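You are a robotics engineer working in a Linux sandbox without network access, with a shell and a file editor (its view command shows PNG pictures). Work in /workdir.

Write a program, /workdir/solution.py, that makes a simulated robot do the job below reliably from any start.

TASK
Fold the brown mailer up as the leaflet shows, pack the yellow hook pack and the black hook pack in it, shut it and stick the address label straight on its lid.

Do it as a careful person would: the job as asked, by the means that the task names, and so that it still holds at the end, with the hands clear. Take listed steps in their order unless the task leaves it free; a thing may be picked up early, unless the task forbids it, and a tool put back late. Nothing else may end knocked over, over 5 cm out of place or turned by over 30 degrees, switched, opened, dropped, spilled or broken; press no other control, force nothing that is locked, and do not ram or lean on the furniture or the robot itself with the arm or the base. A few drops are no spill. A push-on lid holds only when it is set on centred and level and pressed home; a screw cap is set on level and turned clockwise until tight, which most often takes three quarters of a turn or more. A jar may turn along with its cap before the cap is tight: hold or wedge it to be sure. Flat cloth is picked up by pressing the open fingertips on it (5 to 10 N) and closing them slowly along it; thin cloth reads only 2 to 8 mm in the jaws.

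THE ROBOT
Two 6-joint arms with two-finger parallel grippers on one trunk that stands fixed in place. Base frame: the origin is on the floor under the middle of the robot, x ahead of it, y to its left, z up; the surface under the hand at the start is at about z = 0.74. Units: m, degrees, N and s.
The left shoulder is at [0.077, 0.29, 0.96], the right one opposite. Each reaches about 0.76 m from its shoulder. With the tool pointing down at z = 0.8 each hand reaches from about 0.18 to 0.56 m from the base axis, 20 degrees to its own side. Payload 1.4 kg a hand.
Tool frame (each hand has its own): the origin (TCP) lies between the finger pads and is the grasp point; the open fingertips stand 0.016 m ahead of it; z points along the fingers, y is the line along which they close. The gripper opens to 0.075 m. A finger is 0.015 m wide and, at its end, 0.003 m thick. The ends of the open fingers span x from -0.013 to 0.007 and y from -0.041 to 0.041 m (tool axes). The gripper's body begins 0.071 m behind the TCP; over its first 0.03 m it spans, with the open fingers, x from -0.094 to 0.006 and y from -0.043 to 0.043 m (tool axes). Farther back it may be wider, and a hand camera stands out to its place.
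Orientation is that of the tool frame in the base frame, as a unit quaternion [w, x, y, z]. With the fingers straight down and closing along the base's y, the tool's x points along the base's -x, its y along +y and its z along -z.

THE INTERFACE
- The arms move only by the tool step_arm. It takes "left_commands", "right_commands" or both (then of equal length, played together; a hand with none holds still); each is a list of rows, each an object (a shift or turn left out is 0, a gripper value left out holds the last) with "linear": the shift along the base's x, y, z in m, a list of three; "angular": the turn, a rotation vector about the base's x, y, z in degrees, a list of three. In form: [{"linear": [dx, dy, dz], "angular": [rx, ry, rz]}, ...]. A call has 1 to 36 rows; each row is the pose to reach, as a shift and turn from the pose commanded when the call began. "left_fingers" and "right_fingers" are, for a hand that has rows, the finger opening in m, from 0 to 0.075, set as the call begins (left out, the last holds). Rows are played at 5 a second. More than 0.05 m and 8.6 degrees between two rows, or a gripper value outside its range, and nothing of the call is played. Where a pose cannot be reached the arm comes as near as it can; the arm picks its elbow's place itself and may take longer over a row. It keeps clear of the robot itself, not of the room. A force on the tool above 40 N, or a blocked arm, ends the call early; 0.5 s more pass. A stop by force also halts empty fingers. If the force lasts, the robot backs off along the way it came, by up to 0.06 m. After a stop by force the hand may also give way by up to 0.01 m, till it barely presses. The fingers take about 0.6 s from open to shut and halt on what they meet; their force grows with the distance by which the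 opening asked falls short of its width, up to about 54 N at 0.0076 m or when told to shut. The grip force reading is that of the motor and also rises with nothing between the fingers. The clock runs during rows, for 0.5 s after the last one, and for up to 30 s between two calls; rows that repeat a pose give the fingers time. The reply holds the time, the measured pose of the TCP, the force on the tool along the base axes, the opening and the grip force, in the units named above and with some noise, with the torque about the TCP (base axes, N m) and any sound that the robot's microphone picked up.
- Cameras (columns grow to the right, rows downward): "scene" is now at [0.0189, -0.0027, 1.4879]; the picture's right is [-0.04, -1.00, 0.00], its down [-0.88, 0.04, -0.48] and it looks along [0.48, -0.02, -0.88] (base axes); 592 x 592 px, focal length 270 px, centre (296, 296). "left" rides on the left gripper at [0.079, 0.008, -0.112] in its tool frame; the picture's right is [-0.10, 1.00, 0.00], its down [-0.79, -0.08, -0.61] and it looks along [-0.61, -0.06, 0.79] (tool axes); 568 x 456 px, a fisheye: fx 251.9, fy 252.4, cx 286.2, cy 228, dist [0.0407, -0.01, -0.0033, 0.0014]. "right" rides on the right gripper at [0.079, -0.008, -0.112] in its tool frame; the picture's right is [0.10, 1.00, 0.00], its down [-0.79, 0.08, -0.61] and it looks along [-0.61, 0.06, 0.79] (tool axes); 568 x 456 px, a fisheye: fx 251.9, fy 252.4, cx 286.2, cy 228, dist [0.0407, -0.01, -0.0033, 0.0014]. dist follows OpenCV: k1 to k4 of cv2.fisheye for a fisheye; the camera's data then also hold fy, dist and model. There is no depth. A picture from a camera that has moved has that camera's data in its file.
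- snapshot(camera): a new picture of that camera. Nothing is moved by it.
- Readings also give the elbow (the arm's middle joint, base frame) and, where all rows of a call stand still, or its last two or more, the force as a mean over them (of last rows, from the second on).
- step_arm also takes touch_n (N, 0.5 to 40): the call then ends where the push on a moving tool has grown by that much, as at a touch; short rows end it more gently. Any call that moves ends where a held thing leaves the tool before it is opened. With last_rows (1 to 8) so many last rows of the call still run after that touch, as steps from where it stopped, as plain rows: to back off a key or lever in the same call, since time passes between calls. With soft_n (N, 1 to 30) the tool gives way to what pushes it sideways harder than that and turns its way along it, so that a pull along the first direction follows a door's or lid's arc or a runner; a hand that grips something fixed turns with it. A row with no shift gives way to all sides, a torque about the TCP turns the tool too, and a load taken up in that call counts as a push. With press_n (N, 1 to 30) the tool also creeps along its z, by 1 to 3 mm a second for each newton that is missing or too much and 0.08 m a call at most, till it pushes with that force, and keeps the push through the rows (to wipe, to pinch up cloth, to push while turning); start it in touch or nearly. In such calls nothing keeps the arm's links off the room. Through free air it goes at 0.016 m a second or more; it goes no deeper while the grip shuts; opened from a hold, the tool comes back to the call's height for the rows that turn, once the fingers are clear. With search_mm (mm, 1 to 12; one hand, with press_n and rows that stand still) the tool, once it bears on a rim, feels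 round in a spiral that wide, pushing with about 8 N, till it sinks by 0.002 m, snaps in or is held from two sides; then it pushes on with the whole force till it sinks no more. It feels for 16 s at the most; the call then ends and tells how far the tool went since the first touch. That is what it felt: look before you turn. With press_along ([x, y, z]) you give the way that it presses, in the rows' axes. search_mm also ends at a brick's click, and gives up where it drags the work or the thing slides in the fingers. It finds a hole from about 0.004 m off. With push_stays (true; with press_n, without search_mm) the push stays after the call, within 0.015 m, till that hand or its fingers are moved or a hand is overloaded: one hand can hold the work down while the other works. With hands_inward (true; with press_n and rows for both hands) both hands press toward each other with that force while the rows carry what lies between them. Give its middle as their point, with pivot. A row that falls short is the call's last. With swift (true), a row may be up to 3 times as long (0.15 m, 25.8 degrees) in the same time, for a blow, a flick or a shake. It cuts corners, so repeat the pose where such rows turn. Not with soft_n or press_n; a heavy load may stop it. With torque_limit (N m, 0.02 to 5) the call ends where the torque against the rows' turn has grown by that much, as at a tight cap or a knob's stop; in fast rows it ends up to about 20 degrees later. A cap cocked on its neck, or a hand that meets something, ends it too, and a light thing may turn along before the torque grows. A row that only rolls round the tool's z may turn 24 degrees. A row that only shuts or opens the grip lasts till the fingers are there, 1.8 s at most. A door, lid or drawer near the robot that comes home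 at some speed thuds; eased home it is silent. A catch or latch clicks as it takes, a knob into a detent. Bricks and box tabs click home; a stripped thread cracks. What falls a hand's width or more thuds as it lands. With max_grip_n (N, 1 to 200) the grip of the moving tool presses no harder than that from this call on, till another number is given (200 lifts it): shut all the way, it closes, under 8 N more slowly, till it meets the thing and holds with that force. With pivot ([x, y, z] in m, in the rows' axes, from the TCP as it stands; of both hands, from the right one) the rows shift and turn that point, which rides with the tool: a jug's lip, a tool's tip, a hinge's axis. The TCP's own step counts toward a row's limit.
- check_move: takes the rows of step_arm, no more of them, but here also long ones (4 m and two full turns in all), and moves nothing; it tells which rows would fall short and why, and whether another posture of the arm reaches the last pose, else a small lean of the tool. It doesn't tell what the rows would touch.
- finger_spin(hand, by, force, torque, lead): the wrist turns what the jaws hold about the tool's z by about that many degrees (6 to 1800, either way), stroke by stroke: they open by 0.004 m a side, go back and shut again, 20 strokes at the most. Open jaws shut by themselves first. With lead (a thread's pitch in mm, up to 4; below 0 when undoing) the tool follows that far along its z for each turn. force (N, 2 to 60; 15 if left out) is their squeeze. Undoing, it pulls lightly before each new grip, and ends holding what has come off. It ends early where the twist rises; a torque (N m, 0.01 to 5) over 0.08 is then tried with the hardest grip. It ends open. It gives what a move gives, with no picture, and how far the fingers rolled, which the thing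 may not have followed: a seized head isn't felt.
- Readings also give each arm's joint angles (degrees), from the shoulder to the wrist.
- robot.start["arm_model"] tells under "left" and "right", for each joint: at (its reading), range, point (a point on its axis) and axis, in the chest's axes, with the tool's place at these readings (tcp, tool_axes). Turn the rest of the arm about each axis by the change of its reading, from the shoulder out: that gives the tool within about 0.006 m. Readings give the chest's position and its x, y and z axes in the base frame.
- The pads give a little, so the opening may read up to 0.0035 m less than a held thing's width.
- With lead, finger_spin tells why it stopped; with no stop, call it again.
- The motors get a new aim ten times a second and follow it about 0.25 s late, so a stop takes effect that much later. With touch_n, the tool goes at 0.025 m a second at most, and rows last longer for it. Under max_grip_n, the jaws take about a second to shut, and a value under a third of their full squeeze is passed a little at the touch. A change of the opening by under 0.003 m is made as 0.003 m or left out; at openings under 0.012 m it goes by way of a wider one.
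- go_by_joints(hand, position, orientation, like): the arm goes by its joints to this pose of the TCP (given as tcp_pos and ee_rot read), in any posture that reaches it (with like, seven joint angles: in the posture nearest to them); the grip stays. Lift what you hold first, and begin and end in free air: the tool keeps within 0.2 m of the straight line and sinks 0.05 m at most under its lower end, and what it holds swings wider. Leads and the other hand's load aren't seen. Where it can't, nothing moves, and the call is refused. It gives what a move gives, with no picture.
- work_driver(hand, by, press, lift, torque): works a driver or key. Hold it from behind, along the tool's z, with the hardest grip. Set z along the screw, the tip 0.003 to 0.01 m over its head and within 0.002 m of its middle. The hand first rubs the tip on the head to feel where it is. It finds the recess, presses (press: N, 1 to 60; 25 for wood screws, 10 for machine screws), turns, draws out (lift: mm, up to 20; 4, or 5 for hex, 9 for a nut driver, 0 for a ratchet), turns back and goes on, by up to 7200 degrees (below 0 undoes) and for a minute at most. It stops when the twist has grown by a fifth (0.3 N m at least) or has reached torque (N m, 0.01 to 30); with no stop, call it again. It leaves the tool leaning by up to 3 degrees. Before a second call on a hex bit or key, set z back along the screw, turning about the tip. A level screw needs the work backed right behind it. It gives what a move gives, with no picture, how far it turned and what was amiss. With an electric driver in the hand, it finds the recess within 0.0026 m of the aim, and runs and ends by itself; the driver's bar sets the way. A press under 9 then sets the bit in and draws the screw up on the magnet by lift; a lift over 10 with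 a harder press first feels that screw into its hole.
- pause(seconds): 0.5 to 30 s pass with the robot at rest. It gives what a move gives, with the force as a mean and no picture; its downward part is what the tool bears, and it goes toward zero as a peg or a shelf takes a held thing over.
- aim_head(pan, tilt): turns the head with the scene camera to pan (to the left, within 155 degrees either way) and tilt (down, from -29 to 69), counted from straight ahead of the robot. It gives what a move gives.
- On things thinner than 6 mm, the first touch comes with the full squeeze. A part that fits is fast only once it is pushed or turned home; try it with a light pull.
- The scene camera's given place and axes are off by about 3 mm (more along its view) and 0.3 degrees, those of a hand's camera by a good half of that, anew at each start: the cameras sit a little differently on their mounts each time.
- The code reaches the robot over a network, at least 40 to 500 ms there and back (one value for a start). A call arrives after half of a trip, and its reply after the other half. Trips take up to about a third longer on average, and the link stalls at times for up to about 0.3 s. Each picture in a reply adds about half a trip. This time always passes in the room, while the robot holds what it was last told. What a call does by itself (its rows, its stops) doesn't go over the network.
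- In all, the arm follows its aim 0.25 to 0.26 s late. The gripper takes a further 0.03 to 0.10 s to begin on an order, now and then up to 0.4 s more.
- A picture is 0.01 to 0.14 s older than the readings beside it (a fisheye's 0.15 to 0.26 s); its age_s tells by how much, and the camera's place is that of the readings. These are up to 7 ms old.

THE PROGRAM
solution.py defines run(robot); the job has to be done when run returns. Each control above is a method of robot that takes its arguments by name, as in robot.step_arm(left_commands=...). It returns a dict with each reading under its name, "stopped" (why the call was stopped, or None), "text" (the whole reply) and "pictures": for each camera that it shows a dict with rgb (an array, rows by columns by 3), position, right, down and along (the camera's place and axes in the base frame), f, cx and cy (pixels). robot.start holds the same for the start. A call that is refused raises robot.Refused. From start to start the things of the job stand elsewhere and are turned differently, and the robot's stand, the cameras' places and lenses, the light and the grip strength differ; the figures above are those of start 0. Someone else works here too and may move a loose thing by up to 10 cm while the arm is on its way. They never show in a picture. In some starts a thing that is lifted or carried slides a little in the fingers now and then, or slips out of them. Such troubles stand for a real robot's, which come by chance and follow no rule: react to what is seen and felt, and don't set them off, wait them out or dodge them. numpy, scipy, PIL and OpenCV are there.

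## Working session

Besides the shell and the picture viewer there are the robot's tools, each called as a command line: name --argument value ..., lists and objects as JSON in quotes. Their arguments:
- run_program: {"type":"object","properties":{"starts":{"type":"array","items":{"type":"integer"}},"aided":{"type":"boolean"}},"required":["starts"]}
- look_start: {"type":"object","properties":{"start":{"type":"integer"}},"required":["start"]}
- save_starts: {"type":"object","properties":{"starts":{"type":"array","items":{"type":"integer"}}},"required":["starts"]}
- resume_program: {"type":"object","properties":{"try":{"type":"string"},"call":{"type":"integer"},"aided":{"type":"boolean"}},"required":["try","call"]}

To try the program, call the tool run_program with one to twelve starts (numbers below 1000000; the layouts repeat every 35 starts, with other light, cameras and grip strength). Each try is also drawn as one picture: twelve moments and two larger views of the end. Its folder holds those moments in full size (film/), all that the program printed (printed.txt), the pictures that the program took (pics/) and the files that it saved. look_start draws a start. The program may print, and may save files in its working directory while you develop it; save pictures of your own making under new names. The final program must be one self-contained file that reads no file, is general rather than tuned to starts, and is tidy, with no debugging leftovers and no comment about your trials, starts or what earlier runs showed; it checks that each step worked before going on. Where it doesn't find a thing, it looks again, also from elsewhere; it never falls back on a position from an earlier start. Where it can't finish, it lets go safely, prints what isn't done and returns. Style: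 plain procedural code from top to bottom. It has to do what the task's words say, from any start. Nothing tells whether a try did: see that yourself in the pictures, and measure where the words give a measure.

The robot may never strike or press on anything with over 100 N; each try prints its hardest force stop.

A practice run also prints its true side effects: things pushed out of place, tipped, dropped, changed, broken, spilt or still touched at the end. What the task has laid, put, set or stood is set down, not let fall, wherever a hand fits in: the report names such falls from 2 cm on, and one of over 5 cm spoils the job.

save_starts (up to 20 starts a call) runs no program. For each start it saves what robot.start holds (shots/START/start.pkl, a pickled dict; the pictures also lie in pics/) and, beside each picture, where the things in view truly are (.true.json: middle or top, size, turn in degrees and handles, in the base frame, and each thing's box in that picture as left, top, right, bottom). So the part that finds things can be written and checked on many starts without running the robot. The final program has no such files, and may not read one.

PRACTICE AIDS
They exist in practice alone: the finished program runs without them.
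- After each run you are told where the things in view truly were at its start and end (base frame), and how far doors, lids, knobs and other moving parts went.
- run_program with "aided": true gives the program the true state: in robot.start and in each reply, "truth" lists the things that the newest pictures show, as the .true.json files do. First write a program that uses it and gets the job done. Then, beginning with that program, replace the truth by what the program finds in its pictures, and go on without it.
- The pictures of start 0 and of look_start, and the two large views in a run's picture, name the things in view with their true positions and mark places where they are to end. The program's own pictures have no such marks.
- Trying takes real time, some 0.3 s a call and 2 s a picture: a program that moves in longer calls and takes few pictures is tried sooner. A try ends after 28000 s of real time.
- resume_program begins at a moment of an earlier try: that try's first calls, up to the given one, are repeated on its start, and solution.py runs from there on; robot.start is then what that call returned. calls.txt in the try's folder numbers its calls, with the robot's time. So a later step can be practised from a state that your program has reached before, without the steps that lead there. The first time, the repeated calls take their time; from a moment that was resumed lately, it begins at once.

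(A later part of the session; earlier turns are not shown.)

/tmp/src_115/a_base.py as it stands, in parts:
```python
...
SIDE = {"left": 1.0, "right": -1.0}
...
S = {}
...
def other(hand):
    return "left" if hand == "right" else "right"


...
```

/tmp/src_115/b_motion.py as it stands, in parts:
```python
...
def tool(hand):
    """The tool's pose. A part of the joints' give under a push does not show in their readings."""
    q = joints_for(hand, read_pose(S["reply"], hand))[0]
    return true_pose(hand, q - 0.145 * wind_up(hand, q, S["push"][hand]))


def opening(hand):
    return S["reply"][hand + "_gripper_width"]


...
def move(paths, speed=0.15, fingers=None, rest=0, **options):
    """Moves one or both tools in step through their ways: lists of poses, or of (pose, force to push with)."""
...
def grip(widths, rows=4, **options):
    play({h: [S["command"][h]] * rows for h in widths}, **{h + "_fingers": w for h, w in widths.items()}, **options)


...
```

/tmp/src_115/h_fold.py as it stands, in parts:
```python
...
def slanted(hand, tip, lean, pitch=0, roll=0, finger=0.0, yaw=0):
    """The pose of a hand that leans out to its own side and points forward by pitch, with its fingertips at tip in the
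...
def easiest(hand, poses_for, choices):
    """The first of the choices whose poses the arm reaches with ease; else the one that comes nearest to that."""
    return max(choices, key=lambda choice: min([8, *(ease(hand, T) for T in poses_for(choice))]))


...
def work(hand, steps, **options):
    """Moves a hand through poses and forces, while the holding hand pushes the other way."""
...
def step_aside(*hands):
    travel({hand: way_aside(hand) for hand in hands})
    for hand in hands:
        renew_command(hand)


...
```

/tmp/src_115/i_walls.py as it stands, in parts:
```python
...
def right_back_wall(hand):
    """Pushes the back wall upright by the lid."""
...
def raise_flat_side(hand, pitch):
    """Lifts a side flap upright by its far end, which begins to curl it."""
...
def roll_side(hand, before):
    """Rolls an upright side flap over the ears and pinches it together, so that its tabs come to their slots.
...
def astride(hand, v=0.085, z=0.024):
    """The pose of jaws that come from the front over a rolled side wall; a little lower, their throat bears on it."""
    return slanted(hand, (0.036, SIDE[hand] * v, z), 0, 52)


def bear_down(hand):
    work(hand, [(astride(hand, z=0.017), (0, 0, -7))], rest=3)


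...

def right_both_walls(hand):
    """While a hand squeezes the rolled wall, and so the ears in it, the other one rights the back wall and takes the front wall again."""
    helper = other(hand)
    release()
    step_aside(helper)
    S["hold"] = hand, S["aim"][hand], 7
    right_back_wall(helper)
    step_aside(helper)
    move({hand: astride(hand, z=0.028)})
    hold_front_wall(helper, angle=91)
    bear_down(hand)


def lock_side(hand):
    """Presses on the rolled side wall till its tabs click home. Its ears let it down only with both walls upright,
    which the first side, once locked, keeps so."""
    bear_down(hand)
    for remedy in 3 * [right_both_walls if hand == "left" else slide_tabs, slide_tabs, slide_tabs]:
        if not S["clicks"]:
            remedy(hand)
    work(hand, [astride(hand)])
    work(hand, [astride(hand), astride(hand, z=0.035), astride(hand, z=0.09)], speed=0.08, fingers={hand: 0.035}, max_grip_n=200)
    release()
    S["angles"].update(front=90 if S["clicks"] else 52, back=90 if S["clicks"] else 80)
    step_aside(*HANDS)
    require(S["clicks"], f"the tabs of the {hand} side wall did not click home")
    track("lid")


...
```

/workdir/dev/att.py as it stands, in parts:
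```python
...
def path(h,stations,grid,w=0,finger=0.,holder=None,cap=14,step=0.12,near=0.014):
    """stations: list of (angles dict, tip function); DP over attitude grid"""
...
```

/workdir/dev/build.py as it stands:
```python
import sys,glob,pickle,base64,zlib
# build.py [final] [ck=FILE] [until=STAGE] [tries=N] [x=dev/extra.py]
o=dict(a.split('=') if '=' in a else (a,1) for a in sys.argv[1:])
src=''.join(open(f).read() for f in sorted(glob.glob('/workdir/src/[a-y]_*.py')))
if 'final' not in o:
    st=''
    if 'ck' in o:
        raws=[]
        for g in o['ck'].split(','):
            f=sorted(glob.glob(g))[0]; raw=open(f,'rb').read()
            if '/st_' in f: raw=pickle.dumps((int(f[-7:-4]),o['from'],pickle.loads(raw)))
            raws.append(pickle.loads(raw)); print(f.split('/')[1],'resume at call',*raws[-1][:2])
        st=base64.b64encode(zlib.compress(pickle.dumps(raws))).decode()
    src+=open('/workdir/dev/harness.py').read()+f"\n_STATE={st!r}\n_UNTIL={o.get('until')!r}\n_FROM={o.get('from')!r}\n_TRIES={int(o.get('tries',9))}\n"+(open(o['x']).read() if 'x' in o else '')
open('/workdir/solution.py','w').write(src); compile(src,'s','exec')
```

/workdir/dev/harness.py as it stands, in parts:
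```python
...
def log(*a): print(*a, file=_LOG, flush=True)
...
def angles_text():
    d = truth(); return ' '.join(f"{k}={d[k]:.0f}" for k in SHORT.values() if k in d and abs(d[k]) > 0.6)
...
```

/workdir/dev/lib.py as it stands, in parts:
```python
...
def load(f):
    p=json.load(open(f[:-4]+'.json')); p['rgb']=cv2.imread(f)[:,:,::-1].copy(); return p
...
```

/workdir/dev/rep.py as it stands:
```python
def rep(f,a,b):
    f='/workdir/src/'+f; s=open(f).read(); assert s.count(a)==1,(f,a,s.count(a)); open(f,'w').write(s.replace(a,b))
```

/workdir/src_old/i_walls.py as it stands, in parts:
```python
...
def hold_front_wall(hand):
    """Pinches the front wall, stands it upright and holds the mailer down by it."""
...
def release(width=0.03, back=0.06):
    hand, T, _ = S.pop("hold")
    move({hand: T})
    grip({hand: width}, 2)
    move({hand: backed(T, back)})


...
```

```bash
cd /workdir && for r in 110 115; do for d in runs/${r}_start*; do echo -n "$(basename $d) $(stat -c %y $d/printed.txt | cut -c12-19) calls=$(wc -l < $d/calls.txt) | "; done; echo; done; ls -ld --time-style=full-iso runs/109* runs/114* runs/116* | cut -c30-; cat dev/st.sh; ls runs/115_start24 | head -20; grep -n -i "click" runs/115_start24/log.txt | cut -c1-200 | head
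```

```text
110_start10 07:52:35 calls=437 | 110_start13 07:50:57 calls=417 | 110_start14 07:53:53 calls=437 | 110_start16 07:48:51 calls=329 | 110_start17 07:56:29 calls=448 | 110_start18 07:59:18 calls=475 | 110_start21 07:45:40 calls=293 | 110_start22 07:55:53 calls=434 | 110_start24 07:54:50 calls=437 | 110_start25 07:55:24 calls=448 | 110_start27 07:53:24 calls=331 | 110_start28 07:59:04 calls=515 | 
115_start10 10:13:37 calls=421 | 115_start16 10:27:27 calls=558 | 115_start21 10:27:10 calls=560 | 115_start24 10:19:22 calls=457 | 115_start27 10:16:30 calls=483 | 115_start29 10:15:37 calls=452 | 115_start30 10:11:49 calls=430 | 115_start32 10:16:57 calls=522 | 115_start33 10:04:43 calls=347 | 115_start34 10:10:34 calls=298 | 115_start39 10:14:31 calls=439 | 115_start61 10:14:34 calls=461 | 
 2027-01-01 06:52:24.271497760 +0000 runs/109_start6
 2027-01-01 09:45:13.511876748 +0000 runs/114_start27
 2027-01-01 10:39:33.415995895 +0000 runs/116_start21
#!/bin/bash
# st.sh RUN STAGE FROM_PATTERN N [attempt]
awk "/===== $2/{n++} n==1" runs/$1/log.txt | grep -A${4:-20} -m1 -E "$3" | sed -E 's/^([0-9]+) [a-z_<>]*>/\1 /; s/ +\| +/ | /' | grep -v "PIC" | cut -c1-${5:-170}
calls.txt
ck_000_survey.pkl
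ck_006_fold_front_wall.pkl
ck_084_fold_back_wall.pkl
ck_128_fold_side_left.pkl
ck_209_fold_side_right.pkl
ck_247_press_sides.pkl
ck_255_put_in_pack_yellow.pkl
ck_286_put_in_pack_black.pkl
ck_304_fold_wing_left.pkl
ck_329_fold_wing_right.pkl
ck_354_fold_flap.pkl
ck_375_shut_lid.pkl
ck_409_stick_label.pkl
film
film.png
log.txt
pics
printed.txt
solution.py
214:201 slide_tabs>grip L(36,85,17)d(-1,-0,7)F(-5,1,19)w13.9 | lt=85 li=96 box-4,+2,-1 !! heard: click, click
256:239 lock_side>bear_down L(-52,45,33)d(2,2,-1)F(-2,0,11)w2.3 R(36,-85,17)d(1,4,7)F(-3,-2,14)w9.3 | rt=82 ri=99 box-4,+5,+1 !! heard: click, click
```

```bash
cd /workdir && for d in runs/110_start* runs/115_start*; do echo -n "$(basename $d): "; grep -E "heard: click" $d/log.txt | head -3 | sed -E 's/^([0-9]+) ([a-z_<>]*) .*/\1 \2/' | tr '\n' ';'; echo; done; echo; awk '/===== fold_side_left/{n++} n==1' runs/115_start24/log.txt | grep -E "roll_side|bear_down|lock_side|slide_tabs|right_both" | cut -c1-190
```

```text
110_start10: 159 go>travel;209 lock_side>release;
110_start13: 166 right_back_wall>leave_lid;211 lock_side>grip;
110_start14: 171 lock_side>grip;212 lock_side>release;
110_start16: 
110_start17: 189 lock_side>grip;232 go>travel;
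110_start18: 189 lock_side>grip;241 fold_side>lock_side;
110_start21: 152 right_back_wall>push_lid;
110_start22: 170 fold_side>lock_side;227 lock_side>grip;
110_start24: 160 fold_side>lock_side;195 fold_side>lock_side;
110_start25: 192 lock_side>grip;230 lock_side>grip;
110_start27: 168 right_back_wall>push_lid;
110_start28: 171 lock_side>grip;276 fold_side>lock_side;
115_start10: 162 right_back_wall>leave_lid;216 slide_tabs>grip;
115_start16: 
115_start21: 
115_start24: 201 slide_tabs>grip;239 lock_side>bear_down;
115_start27: 161 lock_side>bear_down;199 lock_side>bear_down;
115_start29: 167 right_back_wall>leave_lid;212 lock_side>bear_down;
115_start30: 174 slide_tabs>grip;211 roll_side>grip;
115_start32: 165 right_back_wall>push_lid;221 slide_tabs>grip;
115_start33: 159 step_aside>travel;206 roll_side>grip;
115_start34: 
115_start39: 183 right_both_walls>bear_down;225 slide_tabs>grip;
115_start61: 164 step_aside>travel;213 slide_tabs>grip;

153 fold_side>roll_side L(-8,70,56)d(1,2,3)F(3,2,2)w59.4 R(-60,-39,34)d(7,1,8)F(-1,-5,18)w2.6 | lt=60 li=25 box-4,-0,-1
154 fold_side>roll_side L(5,74,44)d(-3,-1,1)F(3,-1,1)w45.5 R(-60,-39,34)d(7,2,9)F(0,-4,16)w2.6 | lt=74 li=47 box-3,-0,-1
155 fold_side>roll_side L(16,74,31)d(-4,3,-2)F(-0,-0,4)w27.8 R(-60,-39,34)d(7,2,9)F(0,-5,17)w2.6 | lfe=92 lt=80 li=75 box-3,-0,-1
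156 fold_side>roll_side L(36,78,24)d(-6,0,-4)F(-4,2,2)w27.8 R(-60,-39,34)d(8,2,8)F(-3,-5,16)w2.6 | li=80 box-3,-0,-1
157 fold_side>roll_side L(36,85,24)d(-5,1,-3)F(-0,-1,-0)w14.2 R(-60,-39,34)d(10,5,10)F(0,0,1)w2.6 | lfe=90 lt=70 li=104 box-2,+1,-1 !! stopped in row 2 (left hand): the held thing left the t
158 fold_side>roll_side L(36,85,24)d(-5,1,-2)F(2,-1,-1)w10.4 R(-60,-39,34)d(9,3,8)F(-3,-7,18)w2.6 | li=109 box-2,+1,-1
159 roll_side>grip L(36,85,24)d(-5,2,-2)F(2,-0,-0)w8.7 | li=111 box-2,+1,-1
160 lock_side>bear_down L(36,85,17)d(-0,0,9)F(-8,3,18)w8.7 R(-60,-39,34)d(10,3,8)F(-3,-5,19)w2.6 |  box-2,+1,-1
161 right_both_walls>release R(-60,-39,34)d(7,-1,5)F(-2,-6,8)w2.6 |  box-2,+1,-1
163 right_both_walls>release R(-58,-74,83)d(-2,-2,-0)F(1,3,-2)w29.6 |  box-2,+1,-1
169 lock_side>right_both_walls L(36,85,28)d(-4,3,-4)F(0,-1,-3)w8.7 |  box-3,+2,-2 t1
173 right_both_walls>hold_front_wall R(-56,-42,33)d(3,-2,-2)F(-3,-1,4)w2.3 | F=89 box-3,+3,-2 t1
174 right_both_walls>hold_front_wall R(-56,-42,33)d(4,-0,-2)F(-2,-1,10)w2.3 |  box-4,+3,-1
175 right_both_walls>bear_down L(36,85,17)d(-0,2,8)F(-9,3,20)w8.7 R(-56,-42,33)d(5,-0,-2)F(-2,-1,10)w2.3 |  box-3,+3,-1
176 slide_tabs>grip L(36,85,17)d(-0,1,9)F(-7,2,19)w13.9 |  box-3,+3,-2
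177 lock_side>slide_tabs L(36,85,27)d(-4,3,-6)F(-0,-0,-1)w13.6 R(-56,-42,33)d(4,-0,-2)F(-2,-1,10)w2.3 |  box-3,+3,-2
178 slide_tabs>bear_down L(36,85,17)d(0,1,8)F(-6,2,21)w13.9 R(-56,-42,33)d(5,-0,-2)F(-1,-1,10)w2.3 | li=105 box-3,+3,-2
179 slide_tabs>grip L(36,85,17)d(0,1,8)F(-7,3,21)w12.5 |  box-3,+3,-2
180 slide_tabs>grip L(36,85,17)d(0,1,8)F(-7,3,22)w11.9 | li=108 box-3,+3,-2
181 slide_tabs>grip L(36,85,17)d(0,0,8)F(-8,2,19)w15.1 |  box-3,+3,-2
182 lock_side>slide_tabs L(36,85,27)d(-5,3,-6)F(1,-0,-3)w14.8 R(-56,-42,33)d(4,-0,-2)F(-2,-0,10)w2.3 |  box-3,+3,-2
183 slide_tabs>bear_down L(36,85,17)d(-0,1,9)F(-6,2,19)w15.1 R(-56,-42,33)d(5,-0,-2)F(-1,-0,10)w2.3 | li=106 box-3,+3,-2
184 slide_tabs>grip L(36,85,17)d(-0,1,9)F(-7,3,20)w11.9 |  box-3,+3,-2
185 slide_tabs>grip L(36,85,17)d(-0,1,9)F(-6,4,22)w10.7 | li=109 box-3,+3,-2
186 right_both_walls>release R(-56,-42,33)d(3,-4,-4)F(-1,-1,1)w2.3 |  box-3,+3,-2
188 right_both_walls>release R(-55,-76,83)d(-2,-1,-2)F(0,3,1)w30.2 |  box-3,+2,-2
194 lock_side>right_both_walls L(36,85,28)d(-3,3,-5)F(3,-1,-5)w9.0 |  box-3,+1,-2 t1
198 right_both_walls>hold_front_wall R(-56,-42,33)d(3,-3,-3)F(-4,-1,5)w2.3 |  box-4,+2,-2
199 right_both_walls>hold_front_wall R(-56,-42,33)d(4,0,-1)F(-3,-2,12)w2.3 | F=89 box-4,+2,-1
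200 right_both_walls>bear_down L(36,85,17)d(-2,1,7)F(-6,2,21)w9.0 R(-56,-42,33)d(4,0,-1)F(-3,-2,12)w2.3 |  box-4,+2,-1
201 slide_tabs>grip L(36,85,17)d(-1,-0,7)F(-5,1,19)w13.9 | lt=85 li=96 box-4,+2,-1 !! heard: click, click
202 slide_tabs>grip L(36,85,17)d(-1,2,7)F(-6,2,19)w9.3 | lt=88 li=93 box-4,+2,-1
203 fold_side>lock_side L(36,85,24)d(-5,4,-4)F(1,-2,-2)w9.3 R(-56,-42,33)d(4,0,-1)F(-1,-2,12)w2.3 |  box-4,+2,-1
204 fold_side>lock_side L(36,85,90)d(-0,1,-1)F(1,-1,-3)w35.4 R(-56,-42,33)d(4,0,-1)F(-2,-3,12)w2.3 |  box-4,+2,-1
205 lock_side>release R(-56,-42,33)d(2,-3,-4)F(-1,-0,1)w2.3 |  box-4,+2,-1
207 lock_side>release R(-55,-76,83)d(-3,-2,-2)F(2,2,-2)w30.2 |  box-4,+2,-1
232 fold_side>roll_side L(-52,45,33)d(-1,2,-1)F(-1,0,9)w2.3 R(-8,-70,56)d(-2,-1,5)F(-0,-2,-1)w59.7 | rt=66 box-8,+4,-0
233 fold_side>roll_side L(-52,45,33)d(-0,1,-1)F(1,-0,8)w2.3 R(5,-74,44)d(-2,1,4)F(-1,-1,4)w45.8 | rt=98 box-8,+4,-0
234 fold_side>roll_side L(-52,45,33)d(-0,1,-1)F(-0,-0,9)w2.3 R(16,-74,31)d(-4,-1,4)F(-2,-5,3)w28.1 | rfe=91 ri=52 box-8,+4,-0
235 fold_side>roll_side L(-52,45,33)d(1,2,-1)F(-2,-0,7)w2.3 R(36,-78,24)d(-6,2,2)F(-2,-2,2)w28.1 | ri=58 box-6,+5,+1
236 fold_side>roll_side L(-52,45,33)d(2,-0,0)F(-0,0,0)w2.3 R(36,-85,24)d(-5,1,4)F(1,3,-1)w11.3 | rt=70 ri=108 box-5,+5,+1 !! stopped in row 2 (right hand): the held thing left the tool; the 
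237 fold_side>roll_side L(-52,45,33)d(2,1,-1)F(-1,-0,9)w2.3 R(36,-85,24)d(-2,2,5)F(-2,-2,1)w11.3 |  box-5,+5,+1
238 roll_side>grip R(36,-85,24)d(-1,1,5)F(-1,-1,3)w9.0 | ri=111 box-4,+5,+1
239 lock_side>bear_down L(-52,45,33)d(2,2,-1)F(-2,0,11)w2.3 R(36,-85,17)d(1,4,7)F(-3,-2,14)w9.3 | rt=82 ri=99 box-4,+5,+1 !! heard: click, click
240 fold_side>lock_side L(-52,45,33)d(2,2,-1)F(-2,1,10)w2.3 R(36,-85,24)d(-1,1,-2)F(-0,1,-1)w9.3 |  box-4,+5,+1
241 fold_side>lock_side L(-52,45,33)d(2,2,-1)F(-2,0,9)w2.3 R(36,-85,90)d(1,-0,-1)F(1,1,-2)w35.4 |  box-4,+5,+1
242 lock_side>release L(-52,45,33)d(-1,3,-2)F(-2,-0,-2)w2.3 |  box-5,+5,+1
244 lock_side>release L(-51,79,82)d(-1,2,-1)F(-2,-0,-1)w30.2 | Lid=-1 box-5,+5,+1
```

```bash
cd /workdir && for d in runs/115_start{10,30,32,39,61} runs/110_start{13,14,17,18,22,25,28}; do echo "$(basename $d): "; grep -E -B3 "(slide_tabs|lock_side)>grip.*heard: click" $d/log.txt | grep -v PIC | sed -E 's/^([0-9]+) [a-z_<>]*>/\1 /; s/\([-0-9,]*\)d\([-0-9,]*\)//g; s/box[-+0-9,]*//' | cut -c1-120; done
```

```text
115_start10: 
213 slide_tabs LF(-1,2,9)w2.2 RF(1,2,-4)w13.9 |  
214 bear_down LF(-1,0,9)w2.2 RF(-2,-2,15)w13.9 |  
215 grip RF(-2,-2,13)w9.0 | rt=76 ri=104 
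216 grip RF(-2,0,13)w13.9 | rt=84 ri=96  !! heard: click, click
115_start30: 
171 hold_front_wall RF(-1,0,4)w2.3 | F=89 
172 hold_front_wall RF(-3,-1,7)w2.3 |  
173 bear_down LF(-2,1,15)w8.7 RF(-1,-0,7)w2.3 |  
174 grip LF(-1,1,14)w13.6 | lt=82 li=97  !! heard: click, click
115_start32: 
218 slide_tabs LF(-2,1,9)w2.2 RF(0,0,-2)w13.7 |  
219 bear_down LF(-1,1,9)w2.2 RF(-1,1,14)w13.7 |  
220 grip RF(-3,-2,12)w9.0 | rt=73 ri=108 
221 grip RF(-1,0,12)w13.7 | rt=83 ri=96  !! heard: click, click
115_start39: 
222 bear_down LF(-1,-0,9)w2.5 RF(-4,-1,15)w14.9 |  
223 grip RF(-4,-2,15)w11.5 |  
224 grip RF(-4,-3,17)w9.6 | ri=110 
225 grip RF(-3,-1,14)w14.3 | rt=88 ri=93  !! heard: click, click
115_start61: 
210 bear_down LF(0,0,7)w2.2 RF(-3,0,12)w14.1 |  
211 grip RF(-4,-2,13)w10.4 |  
212 grip RF(-4,-1,13)w8.9 | rt=72 
213 grip RF(-2,-0,12)w13.7 | rt=87 ri=93  !! heard: click, click
110_start13: 
208 grip RF(-0,2,-0)w8.7 | rbe=90 ri=112 
209 lock_side LF(-1,-1,7)w2.1 RF(-5,-3,16)w8.7 |  
210 grip RF(-6,-4,18)w13.8 | ri=106 
211 grip RF(-4,-1,17)w9.3 | rt=80 ri=100  !! heard: click, click
110_start14: 
168 hold_front_wall RF(-4,-2,5)w2.2 | F=89  t1
169 hold_front_wall RF(-4,-2,9)w2.2 |   t1
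170 lock_side LF(-6,2,21)w9.0 RF(-3,-1,9)w2.0 |  
171 grip LF(-6,1,18)w14.0 | lt=87 li=93  !! heard: click, click
110_start17: 
186 hold_front_wall RF(-3,-2,4)w2.2 | F=88  t1
187 hold_front_wall RF(-0,1,8)w2.2 |  
188 lock_side LF(-7,1,18)w9.0 RF(0,2,9)w2.2 |  
189 grip LF(-5,-0,18)w13.9 | lt=83 li=96  !! heard: click, click
110_start18: 
186 hold_front_wall RF(-2,2,8)w2.2 |  
187 lock_side LF(-0,-0,11)w9.4 RF(-2,2,7)w2.2 |  
188 grip LF(1,-1,10)w14.0 | lt=80 li=99 
189 grip LF(-0,-1,13)w9.4 |   !! heard: click, click
110_start22: 
224 hold_front_wall LF(1,-0,6)w2.2 |  
225 lock_side LF(0,-1,5)w2.2 RF(-2,-2,14)w9.0 |  
226 grip RF(-3,-3,15)w14.3 |  
227 grip RF(-2,-2,14)w9.2 | rt=80 ri=100  !! heard: click, click
110_start25: 
189 hold_front_wall RF(-4,-1,3)w2.3 | F=90 
190 hold_front_wall RF(-1,0,8)w2.3 |  
191 lock_side LF(-4,2,20)w9.3 RF(-2,-1,8)w2.3 | lt=77 li=103 
192 grip LF(-4,1,17)w14.5 | lt=84 li=97  !! heard: click, click
--
227 grip RF(-0,2,-1)w11.0 |  
228 lock_side LF(-3,-1,8)w2.3 RF(-3,-0,14)w11.0 |  
229 grip RF(-2,1,15)w13.9 |  
230 grip RF(-2,-0,12)w9.3 | rt=80 ri=100  !! heard: click, click
110_start28: 
168 hold_front_wall RF(-3,-1,2)w2.0 | F=89  t1
169 hold_front_wall RF(-2,0,7)w2.0 |   t1
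170 lock_side LF(-4,2,18)w9.4 RF(-2,0,8)w2.0 | lt=79 li=102 
171 grip LF(-3,1,16)w14.4 | lt=83 li=97  !! heard: click, click
```

```bash
cd /workdir && cat > /tmp/e.py <<'EOF'
exec(open('dev/rep.py').read())
s=open('src/i_walls.py').read() if __import__('os').path.exists('src/i_walls.py') else None
a=s.index("def bear_down(hand):"); b=s.index("def right_both_walls(hand):")
s=s[:a]+'''def press_home(hand, force):
    """Shut jaws slide the tabs to their slots, but they also hold the wall up: so they are eased and shut under the press."""
    work(hand, [(astride(hand, z=0.017), (0, 0, -force))], rest=3)
    for width in (0.011, 0, 0.014):
        if not S["clicks"]:
            grip({hand: width}, 5, max_grip_n=12)
    work(hand, [astride(hand, z=0.026)], rest=1)
    for squeeze in (10, 20):
        if not S["clicks"] and opening(hand) > 0.0098:
            grip({hand: 0}, 5, max_grip_n=squeeze)


'''+s[b:]
a=s.index("def right_both_walls(hand):"); b=s.index("    work(hand, [astride(hand), astride(hand, z=0.035)")
s=s[:a]+'''def right_both_walls(hand):
    """While a hand squeezes the rolled wall, and so the ears in it, the other one rights the back wall and takes the front wall again."""
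    helper = other(hand)
    work(hand, [(astride(hand, z=0.017), (0, 0, -7))], rest=3)
    release()
    step_aside(helper)
    S["hold"] = hand, S["aim"][hand], 7
    right_back_wall(helper)
    step_aside(helper)
    move({hand: astride(hand, z=0.028)})
    hold_front_wall(helper, angle=91)


def lock_side(hand):
    """Presses on the rolled side wall, harder each time, till its tabs click home. The ears in it let it down more easily
    with both walls upright, which the first side, once locked, keeps so."""
    for attempt, force in enumerate((12, 16, 19, 16, 19)):
        if not S["clicks"] and attempt == 3 and hand == "left":
            right_both_walls(hand)
        if not S["clicks"]:
            press_home(hand, force)
'''+s[b:]
open('src/i_walls.py','w').write(s)
EOF
python3 /tmp/e.py && sed -n '/^def press_home/,/^def fold_side/p' src/i_walls.py | tail -22
cat > /tmp/x2.py <<'EOF'
def fold_side(hand):
    pitch = easiest(hand, lambda pitch: [slanted(hand, (-0.03, SIDE[hand] * 0.235, 0.007), 35, pitch)], (30, 35, 25, 20, 15))
    S['angles']['left back ear']=88
    before = tool(other(hand))
    raise_flat_side(hand, pitch); roll_side(hand, before)
    log(angles_text())
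    lock_side(hand)
    raise _Stop
EOF
python3 dev/build.py ck=runs/115_start21/st_134.pkl,runs/115_start16/st_145.pkl,runs/115_start34/st_136.pkl from=fold_side_left x=/tmp/x2.py tries=1
```

```text
    step_aside(helper)
    move({hand: astride(hand, z=0.028)})
    hold_front_wall(helper, angle=91)


def lock_side(hand):
    """Presses on the rolled side wall, harder each time, till its tabs click home. The ears in it let it down more easily
    with both walls upright, which the first side, once locked, keeps so."""
    for attempt, force in enumerate((12, 16, 19, 16, 19)):
        if not S["clicks"] and attempt == 3 and hand == "left":
            right_both_walls(hand)
        if not S["clicks"]:
            press_home(hand, force)
    work(hand, [astride(hand), astride(hand, z=0.035), astride(hand, z=0.09)], speed=0.08, fingers={hand: 0.035}, max_grip_n=200)
    release()
    S["angles"].update(front=90 if S["clicks"] else 52, back=90 if S["clicks"] else 80)
    step_aside(*HANDS)
    require(S["clicks"], f"the tabs of the {hand} side wall did not click home")
    track("lid")


def fold_side(hand):
115_start21 resume at call 134 fold_side_left
115_start16 resume at call 145 fold_side_left
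115_start34 resume at call 136 fold_side_left
```

resume_program --try "115_start21" --call 134 --aided true

```text
start 21: the program ran to its end; ended at 333 s after 18 calls; force stops 0; side effects: none; picture: runs/117_start21/film.png
truly, at the start (base frame, m): brown mailer middle [0.356, -0.037, 0.741], turned -67.0 degrees; hook pack middle [0.572, 0.334, 0.749], turned -75.0 degrees; brown mailer inside top [0.36, -0.035, 0.743], turned -67.0 degrees; hook pack middle [0.373, 0.225, 0.749], turned 40.0 degrees; address label middle [0.483, -0.331, 0.815], turned -60.0 degrees; brown mailer left wall top middle [0.296, 0.104, 0.741], turned to 0.0 degrees (shut 90.0, open 0.0); brown mailer left inner wall middle [0.283, 0.134, 0.741], turned to 0.0 degrees (shut 90.0, open 0.0); brown mailer left outer wall middle [0.309, 0.073, 0.741], turned to -0.0 degrees (shut 90.0, open 0.0); brown mailer left back ear middle [0.392, 0.098, 0.741], turned to 0.0 degrees (shut 90.0, open 0.0); brown mailer front wall middle [0.276, -0.071, 0.741], turned to 0.0 degrees (shut 90.0, open 0.0); brown mailer left front ear middle [0.234, 0.031, 0.741], turned to -0.0 degrees (shut 90.0, open 0.0); brown mailer right front ear middle [0.32, -0.172, 0.741], turned to -0.0 degrees (shut 90.0, open 0.0); brown mailer left lid wing middle [0.476, 0.123, 0.741], turned to 0.0 degrees (shut 90.0, open 0.0); brown mailer back wall middle [0.436, -0.003, 0.741], turned to -0.0 degrees (shut 90.0, open 0.0); brown mailer right outer wall middle [0.403, -0.146, 0.741], turned to -0.0 degrees (shut 90.0, open 0.0); brown mailer right wall top middle [0.416, -0.177, 0.741], turned to 0.0 degrees (shut 90.0, open 0.0)
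truly, at the end (base frame, m): brown mailer middle [0.346, -0.121, 0.741], turned -109.0 degrees; hook pack middle [0.572, 0.334, 0.749], turned -75.0 degrees; brown mailer inside top [0.35, -0.123, 0.743], turned -109.0 degrees; hook pack middle [0.373, 0.225, 0.749], turned 40.0 degrees; address label middle [0.483, -0.331, 0.815], turned -60.0 degrees; brown mailer right lid wing middle [0.369, -0.235, 0.858], turned to 1.1 degrees (shut 90.0, open 0.0); brown mailer left lid wing middle [0.431, -0.046, 0.858], turned to 12.3 degrees (shut 90.0, open 0.0); brown mailer right inner wall middle [0.285, -0.297, 0.743], turned to 0.2 degrees (shut 90.0, open 0.0); brown mailer right wall top middle [0.296, -0.266, 0.742], turned to 1.1 degrees (shut 90.0, open 0.0); brown mailer left wall top middle [0.374, -0.041, 0.803], turned to 88.4 degrees (shut 90.0, open 0.0); brown mailer right front ear middle [0.257, -0.207, 0.771], turned to 0.2 degrees (shut 90.0, open 0.0); brown mailer right back ear middle [0.368, -0.245, 0.771], turned to -8.8 degrees (shut 90.0, open 0.0); brown mailer right outer wall middle [0.307, -0.234, 0.742], turned to 0.6 degrees (shut 90.0, open 0.0); brown mailer left outer wall middle [0.376, -0.038, 0.772], turned to 89.5 degrees (shut 90.0, open 0.0); brown mailer left front ear middle [0.345, -0.031, 0.771], turned to 89.5 degrees (shut 90.0, open 0.0); brown mailer left inner wall middle [0.373, -0.045, 0.773], turned to 90.9 degrees (shut 90.0, open 0.0)
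truly, parts that move: brown mailer left wall top turns from 90 (shut) to 0 (open) degrees: 0 at the start, 0 to 89.6 on the way, 88.4 at the end; brown mailer left inner wall turns from 90 (shut) to 0 (open) degrees: 0 at the start, 0 to 111.1 on the way, 90.9 at the end; brown mailer left outer wall turns from 90 (shut) to 0 (open) degrees: -0 at the start, -0 to 90.5 on the way, 89.5 at the end; brown mailer left back ear turns from 90 (shut) to 0 (open) degrees: 0 at the start, 0 to 90.7 on the way, 89.5 at the end; brown mailer front wall turns from 90 (shut) to 0 (open) degrees: 0 at the start, 0 to 90.6 on the way, 90.2 at the end; brown mailer left front ear turns from 90 (shut) to 0 (open) degrees: -0 at the start, -0 to 92.4 on the way, 89.5 at the end; brown mailer right front ear turns from 90 (shut) to 0 (open) degrees: -0 at the start, -0 to 0.2 on the way, 0.2 at the end; brown mailer left lid wing turns from 90 (shut) to 0 (open) degrees: 0 at the start, 0 to 12.3 on the way, 12.3 at the end
calls 152 t=333 lfe=90 rbe=-9 lo=90 lt=88 li=91 rt=1 lw=12 rw=1
```

resume_program --try "115_start16" --call 145 --aided true

```text
start 16: the program ran to its end; ended at 407 s after 55 calls; force stops 0; side effects: none; picture: runs/118_start16/film.png
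truly, at the start (base frame, m): brown mailer middle [0.349, 0.091, 0.741], turned -104.0 degrees; hook pack middle [0.459, 0.537, 0.749], turned -46.0 degrees; brown mailer inside top [0.353, 0.09, 0.743], turned -104.0 degrees; hook pack middle [0.418, 0.435, 0.749], turned -163.0 degrees; address label middle [0.53, -0.203, 0.815], turned -120.0 degrees; brown mailer right front ear middle [0.239, 0.005, 0.741], turned to -0.0 degrees (shut 90.0, open 0.0); brown mailer right outer wall middle [0.32, -0.025, 0.741], turned to -0.0 degrees (shut 90.0, open 0.0); brown mailer right wall top middle [0.312, -0.058, 0.741], turned to 0.0 degrees (shut 90.0, open 0.0); brown mailer right inner wall middle [0.304, -0.09, 0.741], turned to 0.0 degrees (shut 90.0, open 0.0); brown mailer front wall middle [0.265, 0.111, 0.741], turned to 0.0 degrees (shut 90.0, open 0.0); brown mailer left front ear middle [0.292, 0.218, 0.741], turned to -0.0 degrees (shut 90.0, open 0.0); brown mailer right back ear middle [0.405, -0.037, 0.741], turned to 0.0 degrees (shut 90.0, open 0.0); brown mailer left wall top middle [0.386, 0.239, 0.741], turned to 0.0 degrees (shut 90.0, open 0.0); brown mailer left inner wall middle [0.394, 0.271, 0.741], turned to 0.0 degrees (shut 90.0, open 0.0); brown mailer left outer wall middle [0.377, 0.206, 0.741], turned to -0.0 degrees (shut 90.0, open 0.0); brown mailer back wall middle [0.433, 0.07, 0.741], turned to -0.0 degrees (shut 90.0, open 0.0)
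truly, at the end (base frame, m): brown mailer middle [0.362, -0.104, 0.741], turned -105.0 degrees; hook pack middle [0.459, 0.537, 0.749], turned -46.0 degrees; brown mailer inside top [0.366, -0.105, 0.743], turned -105.0 degrees; hook pack middle [0.418, 0.435, 0.749], turned -163.0 degrees; address label middle [0.53, -0.203, 0.815], turned -120.0 degrees; brown mailer right lid wing middle [0.393, -0.216, 0.858], turned to 1.2 degrees (shut 90.0, open 0.0); brown mailer left lid wing middle [0.445, -0.024, 0.858], turned to 3.9 degrees (shut 90.0, open 0.0); brown mailer right inner wall middle [0.312, -0.284, 0.743], turned to 0.1 degrees (shut 90.0, open 0.0); brown mailer left wall top middle [0.385, -0.022, 0.803], turned to 86.0 degrees (shut 90.0, open 0.0); brown mailer right wall top middle [0.321, -0.251, 0.742], turned to 1.1 degrees (shut 90.0, open 0.0); brown mailer right front ear middle [0.289, -0.196, 0.771], turned to 24.8 degrees (shut 90.0, open 0.0); brown mailer left outer wall middle [0.386, -0.019, 0.772], turned to 89.5 degrees (shut 90.0, open 0.0); brown mailer right back ear middle [0.39, -0.226, 0.771], turned to -4.9 degrees (shut 90.0, open 0.0); brown mailer left front ear middle [0.354, -0.014, 0.771], turned to 89.5 degrees (shut 90.0, open 0.0); brown mailer left inner wall middle [0.384, -0.026, 0.773], turned to 93.3 degrees (shut 90.0, open 0.0); brown mailer right outer wall middle [0.33, -0.219, 0.742], turned to 0.6 degrees (shut 90.0, open 0.0)
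truly, parts that move: brown mailer right front ear turns from 90 (shut) to 0 (open) degrees: -0 at the start, -0 to 48.5 on the way, 24.8 at the end; brown mailer right outer wall turns from 90 (shut) to 0 (open) degrees: -0 at the start, -0.1 to 4.4 on the way, 0.6 at the end; brown mailer right wall top turns from 90 (shut) to 0 (open) degrees: 0 at the start, -0.3 to 3.1 on the way, 1.1 at the end; brown mailer right inner wall turns from 90 (shut) to 0 (open) degrees: 0 at the start, 0 to 0.5 on the way, 0.1 at the end; brown mailer front wall turns from 90 (shut) to 0 (open) degrees: 0 at the start, 0 to 95.5 on the way, 89.7 at the end; brown mailer left front ear turns from 90 (shut) to 0 (open) degrees: -0 at the start, -0 to 170.6 on the way, 89.5 at the end; brown mailer right back ear turns from 90 (shut) to 0 (open) degrees: 0 at the start, -16.5 to 0.8 on the way, -4.9 at the end; brown mailer left wall top turns from 90 (shut) to 0 (open) degrees: 0 at the start, 0 to 86.8 on the way, 86 at the end
calls 200 t=407 lfe=90 rfe=25 rbe=-5 lo=90 lt=86 li=93 rt=1 lw=4 rw=1
```

```bash
cd /workdir; for d in runs/117_start21 runs/118_start16; do echo "$(basename $d): "; grep -E "roll_side>grip|press_home|lock_side|right_both" $d/log.txt | grep -v PIC | sed -E 's/^([0-9]+) [a-z_<>]*>/\1 /; s/box[-+0-9,]*//' | cut -c1-150; done
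```

```text
117_start21: 
143 grip L(36,85,24)d(-2,-1,-0)F(0,-2,-0)w9.2 |  
144 press_home L(36,85,17)d(3,-7,12)F(-4,2,21)w9.2 R(-60,-40,34)d(5,-1,1)F(-1,-5,16)w2.3 | lt=75 li=105 
145 grip L(36,85,17)d(3,-10,10)F(-4,1,20)w16.1 | B=88 lt=90 li=90  !! heard: click, click
146 press_home L(36,85,26)d(-1,-0,-4)F(1,-1,-1)w15.6 R(-60,-40,34)d(5,-0,1)F(-2,-4,16)w2.3 |  
147 lock_side L(36,85,90)d(1,-1,-0)F(-0,0,-2)w35.0 R(-60,-40,34)d(5,-0,1)F(-1,-4,16)w2.3 |  
148 release R(-60,-40,34)d(1,-2,-0)F(-2,-3,5)w2.3 |  
150 release R(-60,-75,83)d(-0,-1,-0)F(-1,2,-4)w30.4 |  
118_start16: 
153 grip L(36,85,24)d(-2,-8,1)F(-1,-2,-0)w15.8 | B=80 
154 grip L(36,85,24)d(-2,-8,2)F(-0,-2,-0)w30.0 | lt=56 li=106 
156 grip L(18,85,15)d(12,-7,14)F(3,-1,-0)w9.1 | lt=62 li=117 
157 press_home L(36,85,17)d(1,-10,16)F(-9,2,22)w8.9 R(-58,-42,34)d(4,1,0)F(-1,-1,8)w2.4 |  
158 grip L(36,85,17)d(-0,-11,13)F(-6,-0,22)w11.0 | B=82 lt=69 li=109 
159 grip L(36,85,17)d(-0,-10,13)F(-6,1,22)w8.6 |  
160 grip L(36,85,17)d(-0,-12,13)F(-4,-1,21)w13.4 |  
161 press_home L(36,85,26)d(-3,-5,-2)F(0,-2,0)w13.7 R(-58,-42,34)d(4,1,0)F(-2,-2,9)w2.4 | li=107 
162 grip L(36,85,26)d(-3,-4,-2)F(0,-2,-0)w8.6 | li=112 
163 press_home L(36,85,17)d(2,-11,10)F(-6,1,27)w8.6 R(-58,-42,34)d(4,1,0)F(-1,-1,9)w2.4 |  
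164 grip L(36,85,17)d(0,-11,9)F(-6,0,27)w12.5 | li=106 
165 grip L(36,85,17)d(0,-11,9)F(-6,1,27)w12.5 |  
166 grip L(36,85,17)d(0,-11,9)F(-6,0,27)w12.2 |  
167 press_home L(36,85,26)d(-1,-5,-1)F(2,-2,-4)w11.8 R(-58,-42,34)d(4,1,0)F(-1,-2,10)w2.4 | lt=66 li=111 
168 grip L(36,85,26)d(-1,-4,-2)F(1,-3,-0)w9.1 |  
169 press_home L(36,85,17)d(4,-11,11)F(-3,-0,27)w9.1 R(-58,-42,34)d(4,1,0)F(-1,-1,9)w2.4 | lt=71 
170 grip L(36,85,17)d(3,-12,11)F(-2,-0,28)w10.8 | li=109 
171 grip L(36,85,17)d(3,-12,11)F(-2,1,28)w9.6 | lt=69 
172 grip L(36,85,17)d(3,-13,11)F(-2,-1,26)w13.4 |  
173 press_home L(36,85,26)d(-1,-6,-2)F(-1,-0,-2)w13.7 R(-58,-42,34)d(4,1,1)F(-1,-1,11)w2.4 | li=107 
174 grip L(36,85,26)d(-1,-4,-2)F(1,-2,-0)w9.1 | li=112 
175 right_both_walls L(36,85,17)d(3,-8,11)F(-3,-0,15)w9.1 R(-58,-42,34)d(5,1,1)F(-1,-1,9)w2.4 |  
176 release R(-58,-42,34)d(2,-2,-1)F(1,-1,3)w2.4 |  
178 release R(-57,-76,83)d(-0,0,-0)F(0,1,-2)w30.5 |  
184 right_both_walls L(36,85,28)d(0,-1,-4)F(1,-1,-0)w9.1 |  
188 hold_front_wall R(-56,-42,33)d(2,0,-0)F(-3,-1,1)w2.4 | F=89 
189 hold_front_wall R(-56,-42,33)d(5,1,1)F(-2,-0,8)w2.4 |  
190 press_home L(36,85,17)d(5,-7,14)F(-1,-1,24)w9.1 R(-56,-42,33)d(5,1,0)F(-1,1,9)w2.4 | lt=71 
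191 grip L(36,85,17)d(3,-9,13)F(-2,2,26)w12.7 | B=88 
192 grip L(36,85,17)d(3,-9,13)F(0,1,24)w8.9 | B=84 
193 grip L(36,85,17)d(4,-10,12)F(1,-0,22)w13.7 | B=87 lt=87 li=94  !! heard: click, click
194 press_home L(36,85,26)d(-1,-0,-4)F(2,-2,-4)w13.9 R(-56,-42,33)d(5,1,1)F(-1,-0,9)w2.4 |  
195 lock_side L(36,85,90)d(-0,1,-2)F(-0,0,-2)w34.8 R(-56,-42,33)d(5,1,1)F(-2,-1,9)w2.4 |  
196 release R(-56,-42,33)d(2,-1,-1)F(-2,-1,0)w2.4 |  
198 release R(-55,-76,83)d(-0,-0,0)F(-1,1,-4)w30.5 |  
```

```bash
cd /workdir && cat > /tmp/e.py <<'EOF'
exec(open('dev/rep.py').read())
rep('i_walls.py','''enumerate((12, 16, 19, 16, 19)):
        if not S["clicks"] and attempt == 3 and hand == "left":''','''enumerate((12, 16, 19, 16, 19, 16, 19)):
        if not S["clicks"] and attempt in (3, 5) and hand == "left":''')
EOF
python3 /tmp/e.py; cat dev/rep.py; grep -n "def is_card" -B12 -A8 src/c_camera.py; grep -n 'S\["label"\]' src/*.py; ls shots | head -50 | tr '\n' ' '; cat dev/lib.py
```

```text
def rep(f,a,b):
    f='/workdir/src/'+f; s=open(f).read(); assert s.count(a)==1,(f,a,s.count(a)); open(f,'w').write(s.replace(a,b))
71-def ramp(value, start, end):
72-    return np.clip((value - start) / (end - start), 0, 1)
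73-
74-
75-def is_table(rgb):
76-    return np.minimum(ramp(redness(rgb), -0.025, -0.065), ramp(warmth(rgb), -0.01, -0.05))
77-
78-
79-def is_yellow(rgb):
80-    return ramp((np.minimum(rgb[..., 0], rgb[..., 1]) - rgb[..., 2]) / (rgb.sum(-1) + 30), 0.135, 0.175)
81-
82-
83:def is_card(rgb):
84-    return ramp(warmth(rgb), 0.025, 0.065) * (1 - is_yellow(rgb))
85-
86-
87-def is_paper(rgb):
88-    return ramp(rgb.sum(-1) / S["table colour"].sum(), 1.15, 1.45) * ramp(warmth(rgb), 0.075, 0.05)
89-
90-
91-def card_vote(rgb):
src/e_setup.py:117:    points, S["label"] = cells[::2, ::2][taken[::2, ::2] > 0], find_label(pictures[-1])
src/e_setup.py:118:    if S["label"] is not None:
src/e_setup.py:119:        points = np.vstack([points, apply(S["label"], np.linspace(LABEL, np.roll(LABEL, 1, 0), 5).reshape(-1, 3))])
src/k_lid.py:38:    taking = lambda yaw: [] if S["label"] is None else [on_label("right", S["label"], 20, yaw)]
0 1 10 11 12 13 14 15 16 17 18 19 2 20 21 22 23 24 25 26 27 28 29 3 30 31 32 33 34 4 5 6 7 8 9 import sys,glob,pickle,time,json
exec(''.join(open(f).read() for f in sorted(glob.glob('/workdir/src/[a-y]_*.py'))))
np.set_printoptions(precision=1, suppress=True, linewidth=200)
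def load(f):
    p=json.load(open(f[:-4]+'.json')); p['rgb']=cv2.imread(f)[:,:,::-1].copy(); return p
class Fake:
    def __init__(s,n): s.start=pickle.load(open(f'/workdir/shots/{n}/start.pkl','rb')); s.pic=s.start['pictures']
    def snapshot(s,camera): return {'pictures':s.pic}
def fake(n):
    S.clear(); r=Fake(n); begin(r); balance_scene_camera(); S['table']=on_table(0.5,0.15,0); S['table size']=vec(.4,.65); S['angles']={n:0. for n in PANELS}; return r
def montage(ims,n,w=None,out='/workdir/dev/m.png'):
    ims=[np.clip(i,0,255).astype(np.uint8)[:,:,::-1] for i in ims]
    if w: ims=[cv2.resize(i,(w,w*ims[0].shape[0]//ims[0].shape[1]),interpolation=cv2.INTER_AREA) for i in ims]
    while len(ims)%n: ims.append(np.zeros_like(ims[0]))
    cv2.imwrite(out,np.vstack([np.hstack(ims[i:i+n]) for i in range(0,len(ims),n)]))
def overlay(picture,solids,centre,radius,text=''):
    rgb,pixels=gaze(picture,centre,radius); im=(255*(np.clip(rgb,0,255)/255)**0.7).astype(np.uint8).copy()
    m=silhouette(solids,pixels,rgb.shape[:2]); im[(cv2.dilate(m,np.ones((3,3)))-m)>0]=(255,0,0)
    cv2.putText(im,text,(4,16),0,0.5,(255,255,0),1); return im
def box_solids():
    pl=placings(); return [apply(S['box']@pl[n],c) for n,(_,_,c) in PANELS.items()]

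class Replay:
    def __init__(s,run,n):
        s.run=run; k=sorted(glob.glob(f'/workdir/runs/{run}/st_*.pkl')).index(f'/workdir/runs/{run}/st_{n:03d}.pkl')
        num=lambda f:int(f.split('/')[-1].split('_')[0]); L=sorted(glob.glob(f'/workdir/runs/{run}/pics/*.png'),key=num); s.f=L[len(L)-len(glob.glob(f'/workdir/runs/{run}/st_*.pkl')):][k]
    def snapshot(s,camera): return {'pictures':{camera:load(s.f)}}
def state(run,n):
    """S as it was when picture n of a run was taken; look() then gives that picture."""
    S.clear(); S.update(pickle.load(open(f'/workdir/runs/{run}/st_{n:03d}.pkl','rb'))); S['robot']=Replay(run,n)
    return {t['name']+('2' if i and t['name']=='hook pack' and any(u['name']=='hook pack' for u in S['_truth'][:i]) else ''):t for i,t in enumerate(S['_truth'] or [])}
```

```bash
cd /workdir && cat > /tmp/t.py <<'EOF'
import json,glob,numpy as np
for n in range(35):
    f=glob.glob(f'shots/{n}/pics/*scene*.true.json')[0]; T=json.load(open(f))
    T=T if isinstance(T,list) else T.get('things',T)
    for t in T:
        if t['name']=='address label':
            p=t.get('middle'); yaw=[v for k,v in t.items() if 'turn' in k][0]
            away=np.degrees(np.arctan2(p[1]+0.29,p[0]-0.077)); away0=np.degrees(np.arctan2(p[1],p[0]))
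            print(n,p[:2],round(yaw+90),'rel shoulder',round(yaw+90-away),'rel origin',round(yaw+90-away0),end=' | ')
EOF
python3 /tmp/t.py; cat > /tmp/t2.py <<'EOF'
exec(open('dev/lib.py').read())
import os
print([os.path.basename(f) for f in sorted(glob.glob('runs/115_start30/st_*.pkl'))][-14:])
EOF
python3 /tmp/t2.py; grep -n "PIC" runs/115_start33/log.txt | tail -22 | cut -c1-120
```

```text
['st_375.pkl', 'st_377.pkl', 'st_387.pkl', 'st_389.pkl', 'st_390.pkl', 'st_392.pkl', 'st_402.pkl', 'st_404.pkl', 'st_405.pkl', 'st_407.pkl', 'st_417.pkl', 'st_419.pkl', 'st_420.pkl', 'st_422.pkl']
321:293 track>track PIC scene
324:295 track>track PIC scene
326:296 put_in_pack>packed PIC scene
328:298 ready_pack>seek PIC scene
329:299 ready_pack>seek PIC left
332:302 ready_pack>seek PIC scene
333:303 ready_pack>seek PIC left
336:306 ready_pack>seek PIC scene
337:307 ready_pack>seek PIC left
340:310 ready_pack>seek PIC scene
341:311 ready_pack>seek PIC left
352:321 track>track PIC scene
355:323 track>track PIC scene
357:324 put_in_pack>packed PIC scene
359:326 ready_pack>seek PIC scene
360:327 ready_pack>seek PIC left
363:330 ready_pack>seek PIC scene
364:331 ready_pack>seek PIC left
367:334 ready_pack>seek PIC scene
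368:335 ready_pack>seek PIC left
371:338 ready_pack>seek PIC scene
372:339 ready_pack>seek PIC leftTraceback (most recent call last):
  File "/tmp/t.py", line 7, in <module>
    p=t.get('middle'); yaw=[v for k,v in t.items() if 'turn' in k][0]
                           ~~~~~~~~~~~~~~~~~~~~~~~~~~~~~~~~~~~~~~~^^^
IndexError: list index out of range
```

```bash
cd /workdir && python3 - <<'EOF'
import json,glob,numpy as np
for n in range(35):
    f=glob.glob(f'shots/{n}/pics/*scene*.true.json')[0]; T=json.load(open(f))
    T=T if isinstance(T,list) else T.get('things',T)
    for t in T:
        if t['name']=='address label':
            if n==0: print(t)
            p=t.get('middle'); yaw=t.get('yaw_deg',t.get('yaw'))
            away=np.degrees(np.arctan2(p[1]+0.29,p[0]-0.077)); away0=np.degrees(np.arctan2(p[1],p[0]))
            print(n,round(yaw+90),round(yaw+90-away),round(yaw+90-away0),end=' | ')
EOF
ls runs/115_start33/st_2[6-9]*.pkl | tr '\n' ' '; grep -n "PIC" runs/115_start33/log.txt | grep -E ":2[6-8][0-9] " | cut -c1-60 | tr '\n' ';'
```

```text
{'name': 'address label', 'centre': [0.5, -0.372, 0.815], 'size': [0.06, 0.085, 0.0], 'yaw': -109.0, 'tilt': 0, 'foot_top_z': [0.814, 0.816], 'box': [398, 247, 420, 272]}
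runs/115_start33/st_265.pkl runs/115_start33/st_267.pkl runs/115_start33/st_268.pkl runs/115_start33/st_270.pkl runs/115_start33/st_271.pkl runs/115_start33/st_274.pkl runs/115_start33/st_275.pkl runs/115_start33/st_278.pkl runs/115_start33/st_279.pkl runs/115_start33/st_282.pkl runs/115_start33/st_283.pkl runs/115_start33/st_293.pkl runs/115_start33/st_295.pkl runs/115_start33/st_296.pkl runs/115_start33/st_298.pkl runs/115_start33/st_299.pkl 290:265 track>track PIC scene;293:267 track>track PIC scene;295:268 put_in_pack>packed PIC scene;297:270 ready_pack>seek PIC scene;298:271 ready_pack>seek PIC left;301:274 ready_pack>seek PIC scene;302:275 ready_pack>seek PIC left;305:278 ready_pack>seek PIC scene;306:279 ready_pack>seek PIC left;309:282 ready_pack>seek PIC scene;310:283 ready_pack>seek PIC left;Traceback (most recent call last):
  File "<stdin>", line 9, in <module>
TypeError: 'NoneType' object is not subscriptable
```

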